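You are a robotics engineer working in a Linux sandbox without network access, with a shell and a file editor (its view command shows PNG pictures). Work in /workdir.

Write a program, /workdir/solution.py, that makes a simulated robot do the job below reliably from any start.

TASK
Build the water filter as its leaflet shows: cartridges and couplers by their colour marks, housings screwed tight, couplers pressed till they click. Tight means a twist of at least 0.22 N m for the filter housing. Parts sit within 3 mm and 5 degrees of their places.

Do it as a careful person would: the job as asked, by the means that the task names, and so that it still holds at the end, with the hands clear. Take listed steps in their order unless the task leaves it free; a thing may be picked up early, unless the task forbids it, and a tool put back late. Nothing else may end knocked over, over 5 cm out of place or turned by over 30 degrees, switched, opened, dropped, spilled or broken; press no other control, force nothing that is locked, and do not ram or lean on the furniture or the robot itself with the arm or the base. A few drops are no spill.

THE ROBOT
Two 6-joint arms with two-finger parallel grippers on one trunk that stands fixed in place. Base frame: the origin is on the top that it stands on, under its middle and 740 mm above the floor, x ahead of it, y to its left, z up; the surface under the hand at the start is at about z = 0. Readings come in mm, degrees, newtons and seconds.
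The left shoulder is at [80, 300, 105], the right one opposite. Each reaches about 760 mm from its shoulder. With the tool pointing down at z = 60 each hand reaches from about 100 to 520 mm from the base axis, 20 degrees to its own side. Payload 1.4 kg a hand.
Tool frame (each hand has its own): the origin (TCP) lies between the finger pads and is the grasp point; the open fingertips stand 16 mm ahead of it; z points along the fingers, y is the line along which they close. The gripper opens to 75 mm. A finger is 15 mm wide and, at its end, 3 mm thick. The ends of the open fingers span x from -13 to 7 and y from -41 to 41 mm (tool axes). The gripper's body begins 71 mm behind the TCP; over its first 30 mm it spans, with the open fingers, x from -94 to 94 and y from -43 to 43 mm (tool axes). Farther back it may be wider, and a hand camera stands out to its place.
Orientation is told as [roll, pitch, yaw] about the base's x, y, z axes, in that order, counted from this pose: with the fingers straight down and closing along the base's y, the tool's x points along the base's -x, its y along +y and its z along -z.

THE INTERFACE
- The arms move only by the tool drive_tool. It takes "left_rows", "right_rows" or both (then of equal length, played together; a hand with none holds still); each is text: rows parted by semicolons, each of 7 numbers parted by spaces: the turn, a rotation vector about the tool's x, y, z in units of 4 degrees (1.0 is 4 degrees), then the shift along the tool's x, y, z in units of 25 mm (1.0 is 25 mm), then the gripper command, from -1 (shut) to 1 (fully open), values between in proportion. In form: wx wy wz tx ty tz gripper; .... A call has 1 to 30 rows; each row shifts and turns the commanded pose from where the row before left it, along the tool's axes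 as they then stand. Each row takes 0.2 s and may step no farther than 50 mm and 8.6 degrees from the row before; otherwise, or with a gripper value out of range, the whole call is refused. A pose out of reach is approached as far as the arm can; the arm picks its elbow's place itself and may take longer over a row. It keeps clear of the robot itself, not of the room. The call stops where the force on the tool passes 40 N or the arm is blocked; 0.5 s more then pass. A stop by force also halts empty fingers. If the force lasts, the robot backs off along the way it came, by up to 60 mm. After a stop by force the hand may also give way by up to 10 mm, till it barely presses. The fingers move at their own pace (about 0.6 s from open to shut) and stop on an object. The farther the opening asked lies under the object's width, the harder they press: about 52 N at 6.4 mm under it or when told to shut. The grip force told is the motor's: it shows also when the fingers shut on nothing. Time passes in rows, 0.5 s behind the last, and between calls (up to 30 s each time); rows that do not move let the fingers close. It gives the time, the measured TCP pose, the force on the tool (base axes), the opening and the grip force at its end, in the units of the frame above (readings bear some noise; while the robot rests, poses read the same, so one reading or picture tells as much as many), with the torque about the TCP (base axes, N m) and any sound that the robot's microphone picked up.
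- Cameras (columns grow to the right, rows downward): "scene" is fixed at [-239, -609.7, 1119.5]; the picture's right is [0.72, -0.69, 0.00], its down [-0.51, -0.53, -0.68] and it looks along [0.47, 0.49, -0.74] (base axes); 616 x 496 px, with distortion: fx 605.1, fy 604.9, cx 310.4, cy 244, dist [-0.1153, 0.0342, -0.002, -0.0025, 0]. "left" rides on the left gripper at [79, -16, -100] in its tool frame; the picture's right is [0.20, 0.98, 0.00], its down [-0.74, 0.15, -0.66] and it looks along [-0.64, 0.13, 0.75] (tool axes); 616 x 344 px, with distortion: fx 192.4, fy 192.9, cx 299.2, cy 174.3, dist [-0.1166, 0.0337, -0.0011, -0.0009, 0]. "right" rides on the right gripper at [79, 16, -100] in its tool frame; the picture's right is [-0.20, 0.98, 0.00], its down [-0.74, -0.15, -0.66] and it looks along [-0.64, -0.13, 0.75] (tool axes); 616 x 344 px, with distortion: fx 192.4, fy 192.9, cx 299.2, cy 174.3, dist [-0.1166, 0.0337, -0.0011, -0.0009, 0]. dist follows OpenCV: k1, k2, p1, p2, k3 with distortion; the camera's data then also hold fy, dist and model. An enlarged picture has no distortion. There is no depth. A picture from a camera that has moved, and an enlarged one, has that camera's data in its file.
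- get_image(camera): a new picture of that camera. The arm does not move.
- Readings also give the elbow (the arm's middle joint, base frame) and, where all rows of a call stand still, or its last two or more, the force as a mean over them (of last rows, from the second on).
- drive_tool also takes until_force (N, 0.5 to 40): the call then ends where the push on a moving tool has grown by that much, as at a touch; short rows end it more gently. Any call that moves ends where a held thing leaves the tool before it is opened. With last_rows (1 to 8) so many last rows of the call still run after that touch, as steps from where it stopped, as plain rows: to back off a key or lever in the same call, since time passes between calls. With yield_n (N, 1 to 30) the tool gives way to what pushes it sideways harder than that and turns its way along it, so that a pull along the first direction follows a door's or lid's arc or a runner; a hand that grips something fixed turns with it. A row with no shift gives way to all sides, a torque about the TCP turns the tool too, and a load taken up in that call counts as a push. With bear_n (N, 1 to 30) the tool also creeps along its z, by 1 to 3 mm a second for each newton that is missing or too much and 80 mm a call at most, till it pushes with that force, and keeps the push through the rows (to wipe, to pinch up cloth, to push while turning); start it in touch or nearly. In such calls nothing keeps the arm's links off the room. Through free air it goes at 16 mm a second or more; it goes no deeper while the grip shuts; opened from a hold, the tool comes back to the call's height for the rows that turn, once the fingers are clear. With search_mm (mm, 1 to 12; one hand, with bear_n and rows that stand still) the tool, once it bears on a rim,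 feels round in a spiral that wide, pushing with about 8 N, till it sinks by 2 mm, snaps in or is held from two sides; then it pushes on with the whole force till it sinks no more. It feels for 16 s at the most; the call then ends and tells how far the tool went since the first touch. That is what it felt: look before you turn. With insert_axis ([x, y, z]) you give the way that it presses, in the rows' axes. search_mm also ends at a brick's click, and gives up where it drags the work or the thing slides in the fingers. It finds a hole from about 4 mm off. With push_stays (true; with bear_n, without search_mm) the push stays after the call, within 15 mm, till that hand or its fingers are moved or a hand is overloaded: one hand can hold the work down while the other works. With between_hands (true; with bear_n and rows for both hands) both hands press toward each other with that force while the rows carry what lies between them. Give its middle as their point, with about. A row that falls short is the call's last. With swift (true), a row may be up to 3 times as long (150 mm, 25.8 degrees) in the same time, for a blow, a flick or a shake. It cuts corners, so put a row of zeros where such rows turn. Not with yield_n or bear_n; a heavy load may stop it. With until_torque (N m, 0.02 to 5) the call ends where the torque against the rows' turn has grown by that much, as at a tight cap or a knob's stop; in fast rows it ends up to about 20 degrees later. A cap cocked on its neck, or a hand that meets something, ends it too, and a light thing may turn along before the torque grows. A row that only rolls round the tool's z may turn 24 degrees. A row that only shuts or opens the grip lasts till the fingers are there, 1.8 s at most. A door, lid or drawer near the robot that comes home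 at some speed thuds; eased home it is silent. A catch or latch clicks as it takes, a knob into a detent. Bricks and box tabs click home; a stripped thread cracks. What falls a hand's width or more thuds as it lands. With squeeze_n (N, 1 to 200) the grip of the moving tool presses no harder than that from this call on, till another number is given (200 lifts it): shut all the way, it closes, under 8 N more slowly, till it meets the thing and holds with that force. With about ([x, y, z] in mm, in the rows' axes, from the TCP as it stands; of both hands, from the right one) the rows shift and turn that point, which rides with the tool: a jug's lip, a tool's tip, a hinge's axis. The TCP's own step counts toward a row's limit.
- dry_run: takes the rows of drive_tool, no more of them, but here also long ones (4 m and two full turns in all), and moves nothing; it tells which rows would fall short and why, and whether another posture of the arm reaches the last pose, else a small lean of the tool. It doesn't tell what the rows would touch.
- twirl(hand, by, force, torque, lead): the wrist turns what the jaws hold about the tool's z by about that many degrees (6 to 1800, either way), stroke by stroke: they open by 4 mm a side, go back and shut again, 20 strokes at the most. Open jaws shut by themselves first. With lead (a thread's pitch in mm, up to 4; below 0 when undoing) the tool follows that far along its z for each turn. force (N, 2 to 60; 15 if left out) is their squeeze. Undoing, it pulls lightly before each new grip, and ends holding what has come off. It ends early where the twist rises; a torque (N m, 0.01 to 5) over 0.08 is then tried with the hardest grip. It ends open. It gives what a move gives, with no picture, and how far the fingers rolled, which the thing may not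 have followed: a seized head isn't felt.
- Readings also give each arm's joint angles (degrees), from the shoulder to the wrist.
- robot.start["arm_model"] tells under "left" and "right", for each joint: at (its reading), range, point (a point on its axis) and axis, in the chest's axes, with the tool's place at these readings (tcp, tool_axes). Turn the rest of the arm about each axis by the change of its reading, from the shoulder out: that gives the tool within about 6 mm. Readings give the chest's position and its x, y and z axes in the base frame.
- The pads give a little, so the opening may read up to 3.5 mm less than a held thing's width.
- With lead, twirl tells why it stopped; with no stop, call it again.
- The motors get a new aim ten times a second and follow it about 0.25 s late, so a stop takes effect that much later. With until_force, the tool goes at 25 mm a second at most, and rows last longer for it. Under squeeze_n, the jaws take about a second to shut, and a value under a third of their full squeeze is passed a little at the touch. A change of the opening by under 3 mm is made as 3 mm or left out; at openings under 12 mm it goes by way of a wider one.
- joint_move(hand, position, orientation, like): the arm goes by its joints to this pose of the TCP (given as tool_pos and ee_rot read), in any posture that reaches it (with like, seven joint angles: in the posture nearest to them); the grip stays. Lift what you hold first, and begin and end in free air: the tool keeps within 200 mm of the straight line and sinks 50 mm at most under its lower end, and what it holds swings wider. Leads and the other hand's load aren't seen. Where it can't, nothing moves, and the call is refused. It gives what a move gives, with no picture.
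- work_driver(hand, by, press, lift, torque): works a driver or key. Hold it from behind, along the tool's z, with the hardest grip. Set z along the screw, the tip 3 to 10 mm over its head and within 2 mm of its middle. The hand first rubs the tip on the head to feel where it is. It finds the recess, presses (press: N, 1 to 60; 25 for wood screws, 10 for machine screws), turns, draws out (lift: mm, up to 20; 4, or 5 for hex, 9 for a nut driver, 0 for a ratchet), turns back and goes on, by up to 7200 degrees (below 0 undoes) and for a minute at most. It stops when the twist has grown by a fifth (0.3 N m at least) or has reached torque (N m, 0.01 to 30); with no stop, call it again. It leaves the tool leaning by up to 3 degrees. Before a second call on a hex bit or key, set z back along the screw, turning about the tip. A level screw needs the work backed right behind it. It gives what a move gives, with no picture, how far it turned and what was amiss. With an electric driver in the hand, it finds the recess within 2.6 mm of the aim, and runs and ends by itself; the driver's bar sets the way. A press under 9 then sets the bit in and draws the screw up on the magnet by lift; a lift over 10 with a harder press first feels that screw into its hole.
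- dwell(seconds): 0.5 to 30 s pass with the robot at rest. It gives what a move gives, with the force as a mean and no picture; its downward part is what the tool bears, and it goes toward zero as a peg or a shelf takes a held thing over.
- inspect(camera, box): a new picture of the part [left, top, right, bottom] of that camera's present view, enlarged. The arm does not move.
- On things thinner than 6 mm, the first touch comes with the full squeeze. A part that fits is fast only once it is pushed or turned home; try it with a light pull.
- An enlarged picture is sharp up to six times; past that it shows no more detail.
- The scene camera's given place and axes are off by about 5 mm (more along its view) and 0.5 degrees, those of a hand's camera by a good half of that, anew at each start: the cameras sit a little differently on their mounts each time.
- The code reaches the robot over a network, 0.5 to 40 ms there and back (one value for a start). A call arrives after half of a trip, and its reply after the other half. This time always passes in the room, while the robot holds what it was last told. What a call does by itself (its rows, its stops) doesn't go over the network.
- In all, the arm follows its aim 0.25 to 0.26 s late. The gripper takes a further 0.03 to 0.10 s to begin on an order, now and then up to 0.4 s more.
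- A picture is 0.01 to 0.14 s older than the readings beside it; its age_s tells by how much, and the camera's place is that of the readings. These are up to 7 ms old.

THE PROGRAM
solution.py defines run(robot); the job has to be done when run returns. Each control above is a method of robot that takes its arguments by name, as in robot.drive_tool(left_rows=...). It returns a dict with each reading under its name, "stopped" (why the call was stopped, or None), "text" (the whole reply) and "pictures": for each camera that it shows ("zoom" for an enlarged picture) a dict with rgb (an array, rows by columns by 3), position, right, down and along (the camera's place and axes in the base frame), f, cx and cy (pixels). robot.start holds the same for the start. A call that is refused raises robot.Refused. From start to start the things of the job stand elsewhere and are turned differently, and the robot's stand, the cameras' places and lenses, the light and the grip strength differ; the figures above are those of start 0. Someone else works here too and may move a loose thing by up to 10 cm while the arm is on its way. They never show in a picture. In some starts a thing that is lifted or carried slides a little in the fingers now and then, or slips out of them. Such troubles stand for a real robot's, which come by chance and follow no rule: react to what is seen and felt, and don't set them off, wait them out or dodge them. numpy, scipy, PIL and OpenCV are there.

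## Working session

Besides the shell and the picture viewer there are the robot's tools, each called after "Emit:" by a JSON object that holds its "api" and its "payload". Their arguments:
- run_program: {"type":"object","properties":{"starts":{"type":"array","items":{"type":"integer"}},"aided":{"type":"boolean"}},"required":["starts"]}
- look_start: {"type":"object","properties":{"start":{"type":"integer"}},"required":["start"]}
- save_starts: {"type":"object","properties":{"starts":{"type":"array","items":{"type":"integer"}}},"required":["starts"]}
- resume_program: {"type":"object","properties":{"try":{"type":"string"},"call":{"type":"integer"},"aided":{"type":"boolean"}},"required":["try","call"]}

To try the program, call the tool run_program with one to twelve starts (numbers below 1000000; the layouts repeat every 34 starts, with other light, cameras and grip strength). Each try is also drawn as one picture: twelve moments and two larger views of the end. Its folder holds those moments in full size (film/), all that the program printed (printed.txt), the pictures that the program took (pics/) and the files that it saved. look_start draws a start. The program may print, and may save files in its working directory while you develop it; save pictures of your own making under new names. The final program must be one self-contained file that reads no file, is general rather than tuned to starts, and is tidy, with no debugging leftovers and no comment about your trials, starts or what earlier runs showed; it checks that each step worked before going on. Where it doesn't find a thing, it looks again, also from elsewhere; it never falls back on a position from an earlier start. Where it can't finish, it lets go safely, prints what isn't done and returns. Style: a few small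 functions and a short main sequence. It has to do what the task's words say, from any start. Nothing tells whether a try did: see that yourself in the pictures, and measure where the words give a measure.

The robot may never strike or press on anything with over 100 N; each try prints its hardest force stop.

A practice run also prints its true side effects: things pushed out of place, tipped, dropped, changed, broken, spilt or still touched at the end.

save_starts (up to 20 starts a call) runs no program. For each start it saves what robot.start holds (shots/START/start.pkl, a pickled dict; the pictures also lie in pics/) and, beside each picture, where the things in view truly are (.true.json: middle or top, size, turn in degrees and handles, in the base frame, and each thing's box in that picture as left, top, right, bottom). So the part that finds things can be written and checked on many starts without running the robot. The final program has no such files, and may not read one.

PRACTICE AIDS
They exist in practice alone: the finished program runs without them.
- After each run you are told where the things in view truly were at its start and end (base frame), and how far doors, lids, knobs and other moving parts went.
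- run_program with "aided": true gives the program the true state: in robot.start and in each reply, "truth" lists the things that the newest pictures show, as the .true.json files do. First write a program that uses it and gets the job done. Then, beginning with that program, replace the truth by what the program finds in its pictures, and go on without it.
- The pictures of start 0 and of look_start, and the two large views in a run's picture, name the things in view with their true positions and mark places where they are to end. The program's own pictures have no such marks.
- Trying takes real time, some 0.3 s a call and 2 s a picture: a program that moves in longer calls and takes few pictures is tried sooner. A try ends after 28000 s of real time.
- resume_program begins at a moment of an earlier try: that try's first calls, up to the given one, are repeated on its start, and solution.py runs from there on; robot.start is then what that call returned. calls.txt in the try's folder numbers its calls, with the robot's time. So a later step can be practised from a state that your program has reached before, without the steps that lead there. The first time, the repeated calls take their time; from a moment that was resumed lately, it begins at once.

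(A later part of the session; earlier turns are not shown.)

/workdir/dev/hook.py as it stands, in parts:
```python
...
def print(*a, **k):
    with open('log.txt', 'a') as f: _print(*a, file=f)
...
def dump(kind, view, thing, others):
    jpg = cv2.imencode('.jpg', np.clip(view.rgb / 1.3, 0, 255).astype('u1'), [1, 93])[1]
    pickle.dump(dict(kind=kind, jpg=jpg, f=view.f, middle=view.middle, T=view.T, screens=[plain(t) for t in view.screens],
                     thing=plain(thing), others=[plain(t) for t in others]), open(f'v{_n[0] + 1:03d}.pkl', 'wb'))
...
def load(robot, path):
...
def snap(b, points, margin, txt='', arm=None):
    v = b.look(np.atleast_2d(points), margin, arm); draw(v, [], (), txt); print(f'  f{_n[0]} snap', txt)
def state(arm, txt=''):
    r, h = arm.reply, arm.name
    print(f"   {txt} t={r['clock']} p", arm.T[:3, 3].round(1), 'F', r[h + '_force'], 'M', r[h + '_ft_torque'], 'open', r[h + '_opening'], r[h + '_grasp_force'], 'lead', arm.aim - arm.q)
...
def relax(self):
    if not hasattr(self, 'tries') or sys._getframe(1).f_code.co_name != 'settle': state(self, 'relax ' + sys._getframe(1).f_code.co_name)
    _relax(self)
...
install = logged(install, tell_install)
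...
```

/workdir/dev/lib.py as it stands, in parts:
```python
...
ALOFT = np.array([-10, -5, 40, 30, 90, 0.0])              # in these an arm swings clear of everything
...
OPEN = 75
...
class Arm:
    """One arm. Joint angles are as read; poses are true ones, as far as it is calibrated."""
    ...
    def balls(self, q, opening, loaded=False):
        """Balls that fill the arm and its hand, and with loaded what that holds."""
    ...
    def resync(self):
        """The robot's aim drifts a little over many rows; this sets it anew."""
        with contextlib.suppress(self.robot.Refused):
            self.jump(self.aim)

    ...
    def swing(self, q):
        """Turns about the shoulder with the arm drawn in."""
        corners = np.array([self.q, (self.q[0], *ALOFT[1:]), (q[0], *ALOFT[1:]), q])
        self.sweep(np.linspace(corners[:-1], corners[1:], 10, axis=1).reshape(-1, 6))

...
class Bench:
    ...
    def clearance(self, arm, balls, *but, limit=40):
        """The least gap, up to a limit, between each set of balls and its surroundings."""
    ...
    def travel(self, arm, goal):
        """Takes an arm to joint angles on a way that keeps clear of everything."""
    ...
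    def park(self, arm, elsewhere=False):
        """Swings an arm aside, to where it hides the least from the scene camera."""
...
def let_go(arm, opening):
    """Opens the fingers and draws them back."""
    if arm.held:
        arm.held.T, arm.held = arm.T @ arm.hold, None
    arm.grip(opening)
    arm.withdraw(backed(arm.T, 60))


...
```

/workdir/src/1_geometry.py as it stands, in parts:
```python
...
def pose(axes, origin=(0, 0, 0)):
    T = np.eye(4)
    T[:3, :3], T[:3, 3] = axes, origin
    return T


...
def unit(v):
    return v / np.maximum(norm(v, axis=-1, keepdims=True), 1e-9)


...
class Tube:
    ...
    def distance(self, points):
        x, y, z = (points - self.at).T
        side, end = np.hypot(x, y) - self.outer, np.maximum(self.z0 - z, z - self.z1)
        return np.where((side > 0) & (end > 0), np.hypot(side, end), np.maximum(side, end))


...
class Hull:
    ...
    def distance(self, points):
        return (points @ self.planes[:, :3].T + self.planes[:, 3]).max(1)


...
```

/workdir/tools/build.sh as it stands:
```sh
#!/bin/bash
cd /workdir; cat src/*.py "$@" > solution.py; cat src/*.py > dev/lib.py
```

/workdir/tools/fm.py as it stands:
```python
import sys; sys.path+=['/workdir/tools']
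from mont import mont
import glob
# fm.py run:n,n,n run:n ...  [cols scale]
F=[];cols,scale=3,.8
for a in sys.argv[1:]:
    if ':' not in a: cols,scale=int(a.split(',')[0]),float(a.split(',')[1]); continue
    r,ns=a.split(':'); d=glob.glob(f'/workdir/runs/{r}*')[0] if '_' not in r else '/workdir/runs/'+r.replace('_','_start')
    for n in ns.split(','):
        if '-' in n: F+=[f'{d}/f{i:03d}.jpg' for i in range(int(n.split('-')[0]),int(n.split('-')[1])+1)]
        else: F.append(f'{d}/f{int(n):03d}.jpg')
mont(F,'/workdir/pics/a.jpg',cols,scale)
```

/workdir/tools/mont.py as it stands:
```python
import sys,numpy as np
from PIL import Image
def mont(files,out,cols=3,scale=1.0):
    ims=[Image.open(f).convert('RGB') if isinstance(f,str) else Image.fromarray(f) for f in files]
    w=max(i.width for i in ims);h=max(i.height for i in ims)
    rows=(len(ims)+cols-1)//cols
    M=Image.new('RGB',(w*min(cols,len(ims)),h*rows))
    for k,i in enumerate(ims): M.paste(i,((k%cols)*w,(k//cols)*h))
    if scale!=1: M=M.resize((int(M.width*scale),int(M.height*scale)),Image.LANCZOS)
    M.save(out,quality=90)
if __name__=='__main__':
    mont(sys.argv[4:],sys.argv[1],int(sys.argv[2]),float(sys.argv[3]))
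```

```bash
cd /workdir; grep 'state s12' runs/045_start30/log.txt; awk '$2>1764 && $2<1768' runs/045_start30/calls.txt | head -8; grep 'state s03' runs/045_start16/log.txt; awk '$2>497 && $2<501' runs/045_start16/calls.txt | head -5; grep 'state s02' runs/045_start33/log.txt;  awk '$2>385 && $2<388' runs/045_start33/calls.txt | head -4
cat > dev/r1.py <<'E'

def run(robot):
    b = load(robot, '/workdir/runs/045_start30/s12.pkl'); arm = b.arms[0]
    send0 = Arm.send
    def spy(self, aims, give=5, **o):
        r = send0(self, aims, 12, **o)
        if abs(self.aim - self.q).max() > 5 and not seen:
            seen.append(1); state(self, 'blocked')
            snap(b, self.T[:3, 3] + (30, 0, 90), 170, 'blocked')
            other = b.arms[1]; other.parked = False
            other.swing(ALOFT)
            eye = np.array([230., -170, 200]); best = None
            q = b.random.uniform((-50, -25, 45, -20, 45, -100), (100, 45, 140, 84, 140, 100), (60000, 6)); E = other.pose(q) @ other.mount
            cost = norm(E[:, :3, 3] - eye, axis=1) + 300 * norm(E[:, :3, 2] - unit(np.array([300., 120, 60]) - eye), axis=1)
            q = q[cost.argsort()[:300]]; q = q[b.clearance(other, other.balls(q, OPEN)) > 25][0]
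            b.travel(other, q); snap(b, self.T[:3, 3] + (50, 0, 90), 130, 'blocked', other); state(self, 'blocked')
            raise SystemError
        return r
    seen = []; Arm.send = spy
    try: install(b, 'red coupler', 148, 0)
    except Exception: print(traceback.format_exc()[-300:])
    Arm.send = send0
    arm.relax(); let_go(arm, 40); b.park(b.arms[1]); b.travel(arm, ALOFT); arm.resync()
    rng, out = np.random.default_rng(1), []
    while len(out) < 150:
        q = rng.uniform((-10, -40, 30, -60, 10, -115), (110, 70, 170, 86, 170, 115)); B = arm.balls(q, OPEN)
        own = (cdist(B[:-14, :3], B[-5:, :3]) - B[:-14, 3:] - B[-5:, 3]).min()
        if not (min(own, (b.stand.distance(B[:-5, :3]) - B[:-5, 3]).min()) < 0 and (B[:, 2] - B[:, 3]).min() > 0): continue
        rows, path = arm.rows(np.linspace(arm.aim, q, 26)[1:])
        if len(rows) > 30: continue
        try: out.append((np.array(path), robot.dry_run(left_rows=';'.join(rows))['text']))
        except robot.Refused as e: out.append((np.array(path), 'refused ' + str(e)))
    pickle.dump(out, open('dry.pkl', 'wb'))
E
tools/build.sh dev/hook.py dev/r1.py
```

```text
[1597s cpu98] install blue coupler x=-148 setbacks=2 state s12 at 1597.0
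994 1764.6 s drive_tool
995 1766.7 s drive_tool
996 1766.7 s inspect
[500s cpu81] install black ring x=0 setbacks=2 state s03 at 499.9
270 497.1 s drive_tool
271 499.9 s drive_tool
272 499.9 s inspect
273 500.8 s inspect
[387s cpu52] install black ring x=0 setbacks=1 state s02 at 387.0
211 387.0 s drive_tool
212 387.0 s inspect
213 387.8 s inspect
```

```bash
cd /workdir; grep 'state s1[2-5]' runs/045_start30/log.txt; sed -i 's#045_start30/s12.pkl#045_start30/s14.pkl#' dev/r1.py; tools/build.sh dev/hook.py dev/r1.py
```

```text
[1597s cpu98] install blue coupler x=-148 setbacks=2 state s12 at 1597.0
[1722s cpu107] install blue coupler x=-148 setbacks=3 state s13 at 1722.0
[1767s cpu107] install red coupler x=148 setbacks=0 state s14 at 1766.7
[1811s cpu110] install red coupler x=148 setbacks=1 state s15 at 1811.0
```

Emit:
{"api": "resume_program", "payload": {"try": "045_start30", "call": 995}}

```text
start 30: the program ran to its end; ended at 1843 s after 184 calls; force stops 0; side effects: none; picture: runs/046_start30/film.png
truly, at the start (base frame, mm): filter base middle [404.0, 10.0, 38.0], turned -90.0 degrees; seal ring middle [274.0, 95.0, 23.0], turned -90.0 degrees; sediment cartridge middle [389.0, 265.0, 57.0], turned -91.0 degrees; seal ring middle [274.0, 10.0, 23.0], turned -90.0 degrees; carbon cartridge middle [506.0, 292.0, 57.0], turned 44.0 degrees; seal ring middle [274.0, -75.0, 23.0], turned -90.0 degrees; resin cartridge middle [214.0, 211.0, 57.0], turned 95.0 degrees; filter housing middle [549.0, -268.0, 36.0], turned -102.0 degrees; filter housing middle [403.0, -374.0, 38.0], turned -99.0 degrees; filter housing middle [332.0, -261.0, 38.0], turned 10.0 degrees; outlet coupler middle [198.0, 139.0, 14.0], turned -157.0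 degrees; water filter board middle [379.0, 10.0, 12.0], turned -90.0 degrees; water filter leaflet middle [649.0, 10.0, 133.0], turned -90.0 degrees
truly, at the end (base frame, mm): filter base middle [405.0, 9.0, 38.0], turned -90.0 degrees; sediment cartridge middle [406.0, 94.0, 89.0], turned -100.0 degrees; seal ring middle [406.0, 93.0, 43.0], turned -128.0 degrees; carbon cartridge middle [405.0, 8.0, 89.0], turned 29.0 degrees; resin cartridge middle [406.0, -77.0, 89.0], turned 51.0 degrees; filter housing middle [405.0, -76.0, 108.0], turned -109.0 degrees; filter housing middle [405.0, 94.0, 108.0], turned 131.0 degrees; filter housing middle [405.0, 9.0, 108.0], turned -142.0 degrees; inlet coupler middle [405.0, 157.0, 72.0], turned 128.0 degrees; outlet coupler middle [197.0, 136.0, 14.0], turned -107.0 degrees
```

```bash
cd /workdir; grep -E 'blocked|settle|snap' runs/046_start30/log.txt | cut -c1-190; n=$(grep snap runs/046_start30/log.txt | sed 's/  f\([0-9]*\).*/\1/' | paste -sd,); python3 tools/fm.py 046_30:$n 2,1.2; python3 - <<'E'
import pickle,collections,re
D=pickle.load(open('/workdir/runs/046_start30/dry.pkl','rb'))
print(D[0][1][:700]); print(collections.Counter(re.sub(r'[\d.]+','#',m) for p,t in D for m in re.findall(r'\(row.*?[;)]',t)[:1]))
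E
```

```text
     settle 14.0 4 miss [ 4.5 -3.4  8.4 -1.2 -1.3  0. ]
   blocked t=1788.5 p [216.5 122.6  40.7] F [-7.6, 5.1, 17.0] M [0.05, -0.08, -0.07] open 34.6 0.0 lead [-0.31  7.31  3.55  0.13 -1.1   0.49]
  f4 snap blocked
  f5 snap blocked
   blocked t=1788.5 p [216.5 122.6  40.7] F [-7.6, 5.1, 17.0] M [0.05, -0.08, -0.07] open 34.6 0.0 lead [-0.31  7.31  3.55  0.13 -1.1   0.49]
[1808s] TROUBLE in carry: SystemError  < spy < follow < glide < settle < settle < approach < pick < carry
every row is in reach
Counter({"(row #: the arm would meet the robot's body;": 30})
```

View /workdir/pics/a.jpg

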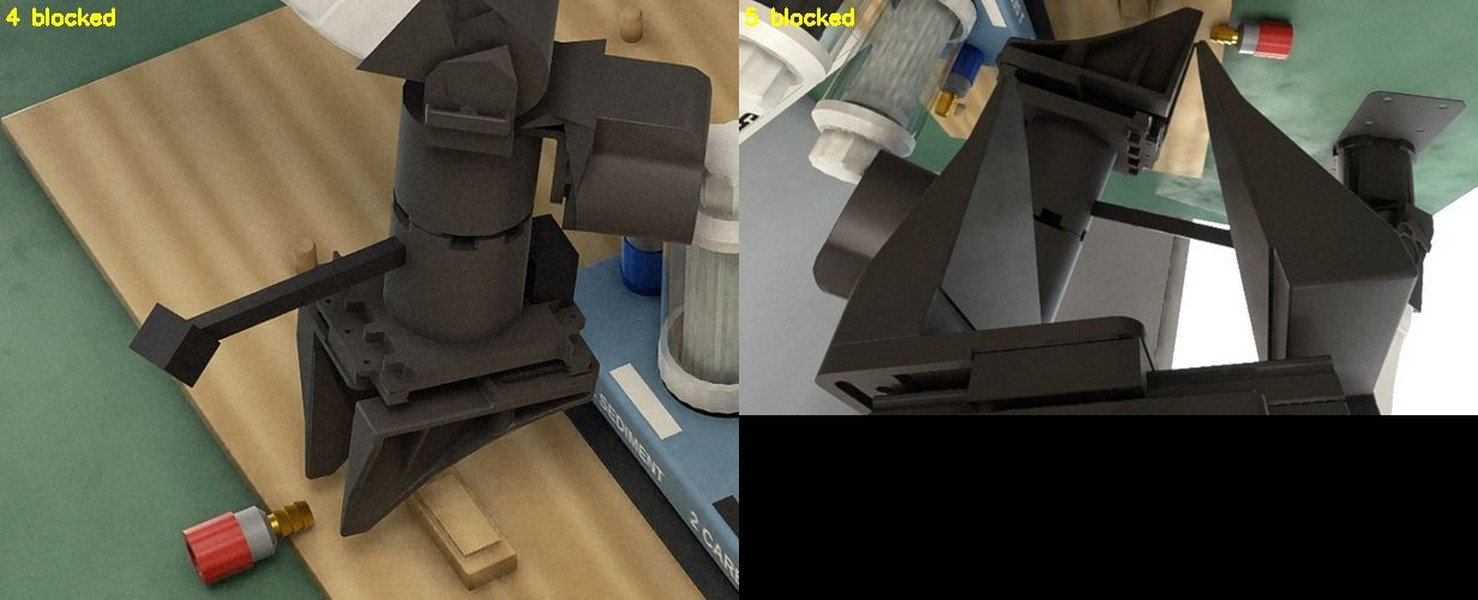

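```bash
cd /workdir && ls && wc -l src/*.py && cat src/1_geometry.py src/2_things.py
```

```text
dev
old
pics
runs
shots
solution.py
src
src_old1
src_old2
start0
tools
  236 src/1_geometry.py
   84 src/2_things.py
  211 src/3_vision.py
  334 src/4_arm.py
  292 src/5_bench.py
  177 src/6_plan.py
  226 src/7_moves.py
  100 src/8_job.py
 1660 total
"""Builds the water filter: seal rings, cartridges, housings, couplers.

Things are found by fitting the outlines of simple solids to the pictures. The
arms are calibrated against the filter base, and every grasp and insertion is
aimed from a close look of the hand's own camera. Units: mm, degrees, N.
"""
import collections
import contextlib
import itertools
import re

import cv2
import numpy as np
from numpy.linalg import inv, norm
from scipy.optimize import least_squares
from scipy.spatial import ConvexHull
from scipy.spatial.distance import cdist
from scipy.spatial.transform import Rotation


class Trouble(Exception):
    """A step did not work out."""


# ---------------------------------------------------------------- geometry

def pose(axes, origin=(0, 0, 0)):
    T = np.eye(4)
    T[:3, :3], T[:3, 3] = axes, origin
    return T


def shift(x=0, y=0, z=0):
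    return pose(np.eye(3), (x, y, z))


def turn(x=0, y=0, z=0):
    return pose(Rotation.from_rotvec((x, y, z), degrees=True).as_matrix())


def twist(v):
    return shift(*v[:3]) @ turn(*v[3:])


def around(point, motion):
    return shift(*point) @ motion @ shift(*np.negative(point))


def apply(T, points):
    return np.asarray(points, float) @ T[:3, :3].T + T[:3, 3]


def unit(v):
    return v / np.maximum(norm(v, axis=-1, keepdims=True), 1e-9)


def gap(A, B):
    """Shift and rotation vector from pose A to pose B."""
    rotation = Rotation.from_matrix(B[:3, :3] @ A[:3, :3].T)
    return np.r_[B[:3, 3] - A[:3, 3], rotation.as_rotvec(degrees=True)]


def line(A, B, steps):
    """Poses from just after A to B."""
    return [around(A[:3, 3], twist(gap(A, B) * t)) @ A for t in np.arange(1, steps + 1) / steps]


def lean(A, B):
    """Angle between the z axes of two poses."""
    return np.degrees(np.arccos(np.clip(A[:3, 2] @ B[:3, 2], -1, 1)))


def aligned(T, like):
    """The pose T, turned about its z axis to be as near as can be to another."""
    return T @ turn(z=heading(inv(T) @ like))


def heading(T):
    return np.degrees(np.arctan2(T[1, 0], T[0, 0]))


def circle(count):
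    angle = np.arange(count) * 2 * np.pi / count
    return np.c_[np.cos(angle), np.sin(angle), 0 * angle]


def spaced(a, b, spacing):
    count = int(np.clip(norm(b - a) / spacing, 1, 150))
    return a + np.outer((np.arange(count) + 0.5) / count, b - a)


class Tube:
    """A cylinder along z, solid or hollow."""

    def __init__(self, z0, z1, outer, colour=None, inner=0, x=0, y=0):
        self.z0, self.z1, self.outer, self.inner, self.colour = z0, z1, outer, inner, colour
        self.at = np.array([x, y, 0.0])
        self.points = np.vstack([self.at + outer * circle(12) + (0, 0, z) for z in (z0, z1)])

    def silhouette(self, eye, spacing):
        """Rows of point, tangent and outward direction."""
        eye, rows = eye - self.at, []
        for radius, side in [(self.outer, 1), (self.inner, -1)][:1 + (self.inner > 0)]:
            out = circle(int(np.clip(2 * np.pi * radius / spacing, 10, 150)))
            for z, up in ((self.z0, -1), (self.z1, 1)):
                u = out[(side * (out @ eye - radius) > 0) != ((eye[2] - z) * up > 0)]
                rows.append(np.c_[self.at + radius * u + (0, 0, z), -u[:, 1], u[:, 0], u[:, 2], side * u + (0, 0, up)])
        for side in (-1, 1) if norm(eye[:2]) > self.outer else ():
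            angle = np.arctan2(eye[1], eye[0]) + side * np.arccos(self.outer / norm(eye[:2]))
            u = np.array([np.cos(angle), np.sin(angle), 0])
            foot = self.at + self.outer * u
            points = spaced(foot + (0, 0, self.z0), foot + (0, 0, self.z1), spacing)
            rows.append(np.c_[points, np.tile([0, 0, 1, *u], (len(points), 1))])
        return np.vstack(rows)

    def hides(self, points, eye, slack=0.3):
        p, d = points - self.at, eye - points + 1e-9
        ends = (self.z0 + slack - p[:, 2]) / d[:, 2], (self.z1 - slack - p[:, 2]) / d[:, 2]
        first, last = np.maximum(np.minimum(*ends), 0), np.minimum(np.maximum(*ends), 1)
        nearest = np.clip(-(p * d)[:, :2].sum(1) / (d * d)[:, :2].sum(1), first, last)
        a, b, c = (np.hypot(p[:, 0] + t * d[:, 0], p[:, 1] + t * d[:, 1]) for t in (nearest, first, last))
        return (first < last) & (a < self.outer - slack) & (np.maximum(b, c) > self.inner + slack)

    def distance(self, points):
        x, y, z = (points - self.at).T
        side, end = np.hypot(x, y) - self.outer, np.maximum(self.z0 - z, z - self.z1)
        return np.where((side > 0) & (end > 0), np.hypot(side, end), np.maximum(side, end))


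class Glass(Tube):
    """A clear cylinder; only its sides show."""

    def silhouette(self, eye, spacing):
        rows = super().silhouette(eye, spacing)
        return rows[rows[:, 5] > 0.9]

    def hides(self, points, eye):
        return np.zeros(len(points), bool)


class Hull:
    """A convex solid."""

    def __init__(self, points, colour=None):
        hull = ConvexHull(points)
        self.points, self.colour, self.facets = hull.points, colour, hull.equations
        self.planes = np.unique(hull.equations.round(5), axis=0)
        self.edges = np.array([(i, j, *np.delete(hull.simplices[i], k))
                               for (i, k), j in np.ndenumerate(hull.neighbors) if i < j])

    def silhouette(self, eye, spacing):
        front, rows = self.facets @ np.r_[eye, 1] > 0, [np.zeros((0, 9))]
        for i, j, a, b in self.edges[front[self.edges[:, 0]] != front[self.edges[:, 1]]]:
            a, b = self.points[[a, b]]
            points = spaced(a, b, spacing)
            out = self.facets[i, :3] + self.facets[j, :3]
            rows.append(np.c_[points, np.tile([*unit(b - a), *out], (len(points), 1))])
        return np.vstack(rows)

    def hides(self, points, eye, slack=0.3):
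        rate = (eye - points) @ self.planes[:, :3].T + 1e-9
        t = -(points @ self.planes[:, :3].T + self.planes[:, 3] + slack) / rate
        return np.where(rate < 0, t, 0).max(1).clip(0) < np.where(rate > 0, t, 1).min(1).clip(None, 1)

    def distance(self, points):
        return (points @ self.planes[:, :3].T + self.planes[:, 3]).max(1)


class Balls:
    """A cluster of balls, given as rows of x, y, z and radius."""

    def __init__(self, balls):
        self.centres, self.radii, self.colour = balls[:, :3], balls[:, 3], None
        self.points = np.vstack([self.centres + side * balls[:, 3:] for side in (-1, 1)])

    def hides(self, points, eye):
        ways, offsets = unit(points - eye), self.centres - eye
        along = np.minimum(ways @ offsets.T, norm(points - eye, axis=1)[:, None])
        return ((offsets ** 2).sum(1) - 2 * along * (ways @ offsets.T) + along ** 2 < self.radii ** 2).any(1)

    def distance(self, points):
        return (cdist(points, self.centres) - self.radii).min(1)


def box(xs, ys, zs, colour=None, bevel=0):
    corners = np.array(list(itertools.product(xs, ys, zs)), float)
    inward = np.sign(corners.mean(0) - corners) * bevel
    return Hull(np.vstack([corners + inward * keep for keep in 1 - np.eye(3)]) if bevel else corners, colour)


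class Thing:
    """A rigid group of solids, with its pose once it is known."""

    spread = (30, 30, 1.5, 0.5, 0.5, 6)      # how far a fit may shift and turn it

    def __init__(self, name, solids, T=None):
        self.name, self.solids, self.T = name, solids, T
        self.points = np.vstack([s.points for s in solids])
        self.middle = (self.points.min(0) + self.points.max(0)) / 2
        self.size = norm(self.points - self.middle, axis=1).max()

    def at(self, T):
        """A copy in another pose."""
        other = object.__new__(type(self))
        other.__dict__.update(self.__dict__, T=T)
        return other

    @property
    def centre(self):
        return apply(self.T, self.middle)

    @property
    def cloud(self):
        return apply(self.T, self.points)

    @property
    def bounds(self):
        return self.cloud.min(0) - 1, self.cloud.max(0) + 1

    def distance(self, points):
        local = apply(inv(self.T), points)
        return np.min([s.distance(local) for s in self.solids], axis=0)

    def hides(self, points, eye, colour=None):
        """Which lines from the points to the eye cross a solid (of that colour)?"""
        hidden = np.zeros(len(points), bool)
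        near = norm(np.cross(unit(points - eye), self.centre - eye), axis=1) < self.size * 1.05
        if near.any():
            back = inv(self.T)
            local, eye = apply(back, points[near]), apply(back, eye)
            for solid in self.solids:
                if colour in (None, solid.colour):
                    hidden[near] |= solid.hides(local, eye)
        return hidden


# -------------------------------------------------------------- the things

BOARD_TOP = 9
REST_TOP = 21
BASE_TOP = 40.5
NECKS = (0, -85, 85)                        # along the base
NIPPLES = {'blue': -148, 'red': 148}
RESTS = (-85, 0, 85)                        # of the rings, along the board
CARTRIDGES = ('white', 'black', 'orange')


class Part(Thing):
    """A loose round part; z runs from its lower end up its axis."""

    def __init__(self, kind, colour, solids):
        super().__init__(f'{colour} {kind}', solids)
        self.kind, self.colour = kind, colour
        self.radius, self.length = self.points[:, 0].max(), self.points[:, 2].max()
        self.balls = np.array([(*s.outer * 0.8 * way[:2], z, s.outer * 0.25 + 1) for s in solids for way in circle(8)
                               for z in np.linspace(s.z0, s.z1, int((s.z1 - s.z0) / 25) + 2)[:-1]]
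                              + [(0, 0, self.length - 3, 8)])
        self.lost = True        # its place is not known, or no longer
        self.seat = None        # its pose on the base, once it sits there
        self.fast = False       # it is caught by its thread or its catch
        self.turned = 0         # how far it has been screwed down

    @property
    def upright(self):
        return self.T[2, 2] > 0.9

    @property
    def spread(self):
        return (30, 30, 3, 0.5, 0.5, 1) if self.upright else (30, 30, 3, 4, 4, 15)


def make_parts():
    rings = [Part('ring', 'black', [Tube(0.2, 2.8, 28.5, 'black', 25)]) for _ in NECKS]
    cartridges = [Part('cartridge', c, [Tube(0, 5.5, 19, c), Tube(5.5, 89.5, 18.5, c), Tube(89.5, 95, 19, c)])
                  for c in CARTRIDGES]
    housings = [Part('housing', 'white', [Tube(0, 14, 28.4, 'white', 24.9), Glass(14, 98, 28, 'any'),
                                          Tube(98, 104, 28.6, 'white'), Tube(104, 110, 22.3, 'white'),
                                          Tube(110, 127.8, 18.6, 'white')]) for _ in NECKS]
    couplers = [Part('coupler', c, [Tube(0, 22, 12.3, c), Tube(22, 32, 11, 'grey'), Tube(35.4, 52.8, 5.3, 'brass')])
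                for c in NIPPLES]
    return rings + cartridges + housings + couplers


def make_base():
    """x runs from the blue nipple to the red one; z = 0 is the top face."""
    solids = [box((-168, 168), (-48, 48), (-30, 0), 'steel', 1.7)]
    for x in NECKS:
        solids += [Tube(0, 11.7, 24.3, 'white', 21, x), Tube(0, 18.5, 5.45, 'white', 0, x),
                   box((x - 22, x + 22), (-44, -34), (0, 0.2), 'mark')]
    for colour, x in NIPPLES.items():
        solids += [Tube(0, 3.7, 13, colour, 0, x), Tube(3.7, 22.7, 5.75, 'brass', 0, x)]
    return Thing('base', solids)


def make_board():
    """x runs along the board, y away from the robot."""
    corners = [(x * (410 - inset), y * (168 - inset), z) for x in (-1, 1) for y in (-1, 1)
               for z, inset in ((0, 3), (BOARD_TOP, 0))]       # the foot is lost in shadow
    return Thing('board', [Hull(corners, 'wood')])


def make_fittings():
    """The mat, the ring rests and the pegs, in the board's axes."""
    solids = [box((-176, 176), (-32, 82), (BOARD_TOP, 11))]
    solids += [box((x - 32, x + 32), (-117, -93), (BOARD_TOP, 23)) for x in RESTS]
    solids += [Tube(BOARD_TOP, 24, 5.5, None, 0, x, y) for x, y in ((-255, 10), (-255, -90), (-310, 110))]
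    return Thing('fittings', solids)


def make_leaflet():
    """It stands like a tent; its front edge lies along x."""
    return Thing('leaflet', [Hull([(x, y, z) for x in (-210, 210) for y, z in ((0, 0), (145.5, 263.5), (190, 0))], 'white')])


def make_stand():
    """The robot's trunk and the feet of its arms."""
    return Thing('stand', [Tube(0, 130, 62), Tube(130, 700, 60, None, 0, -35, 0)]
                 + [Tube(0, 140, 60, None, 0, 60, y) for y in (-300, 300)], np.eye(4))
```

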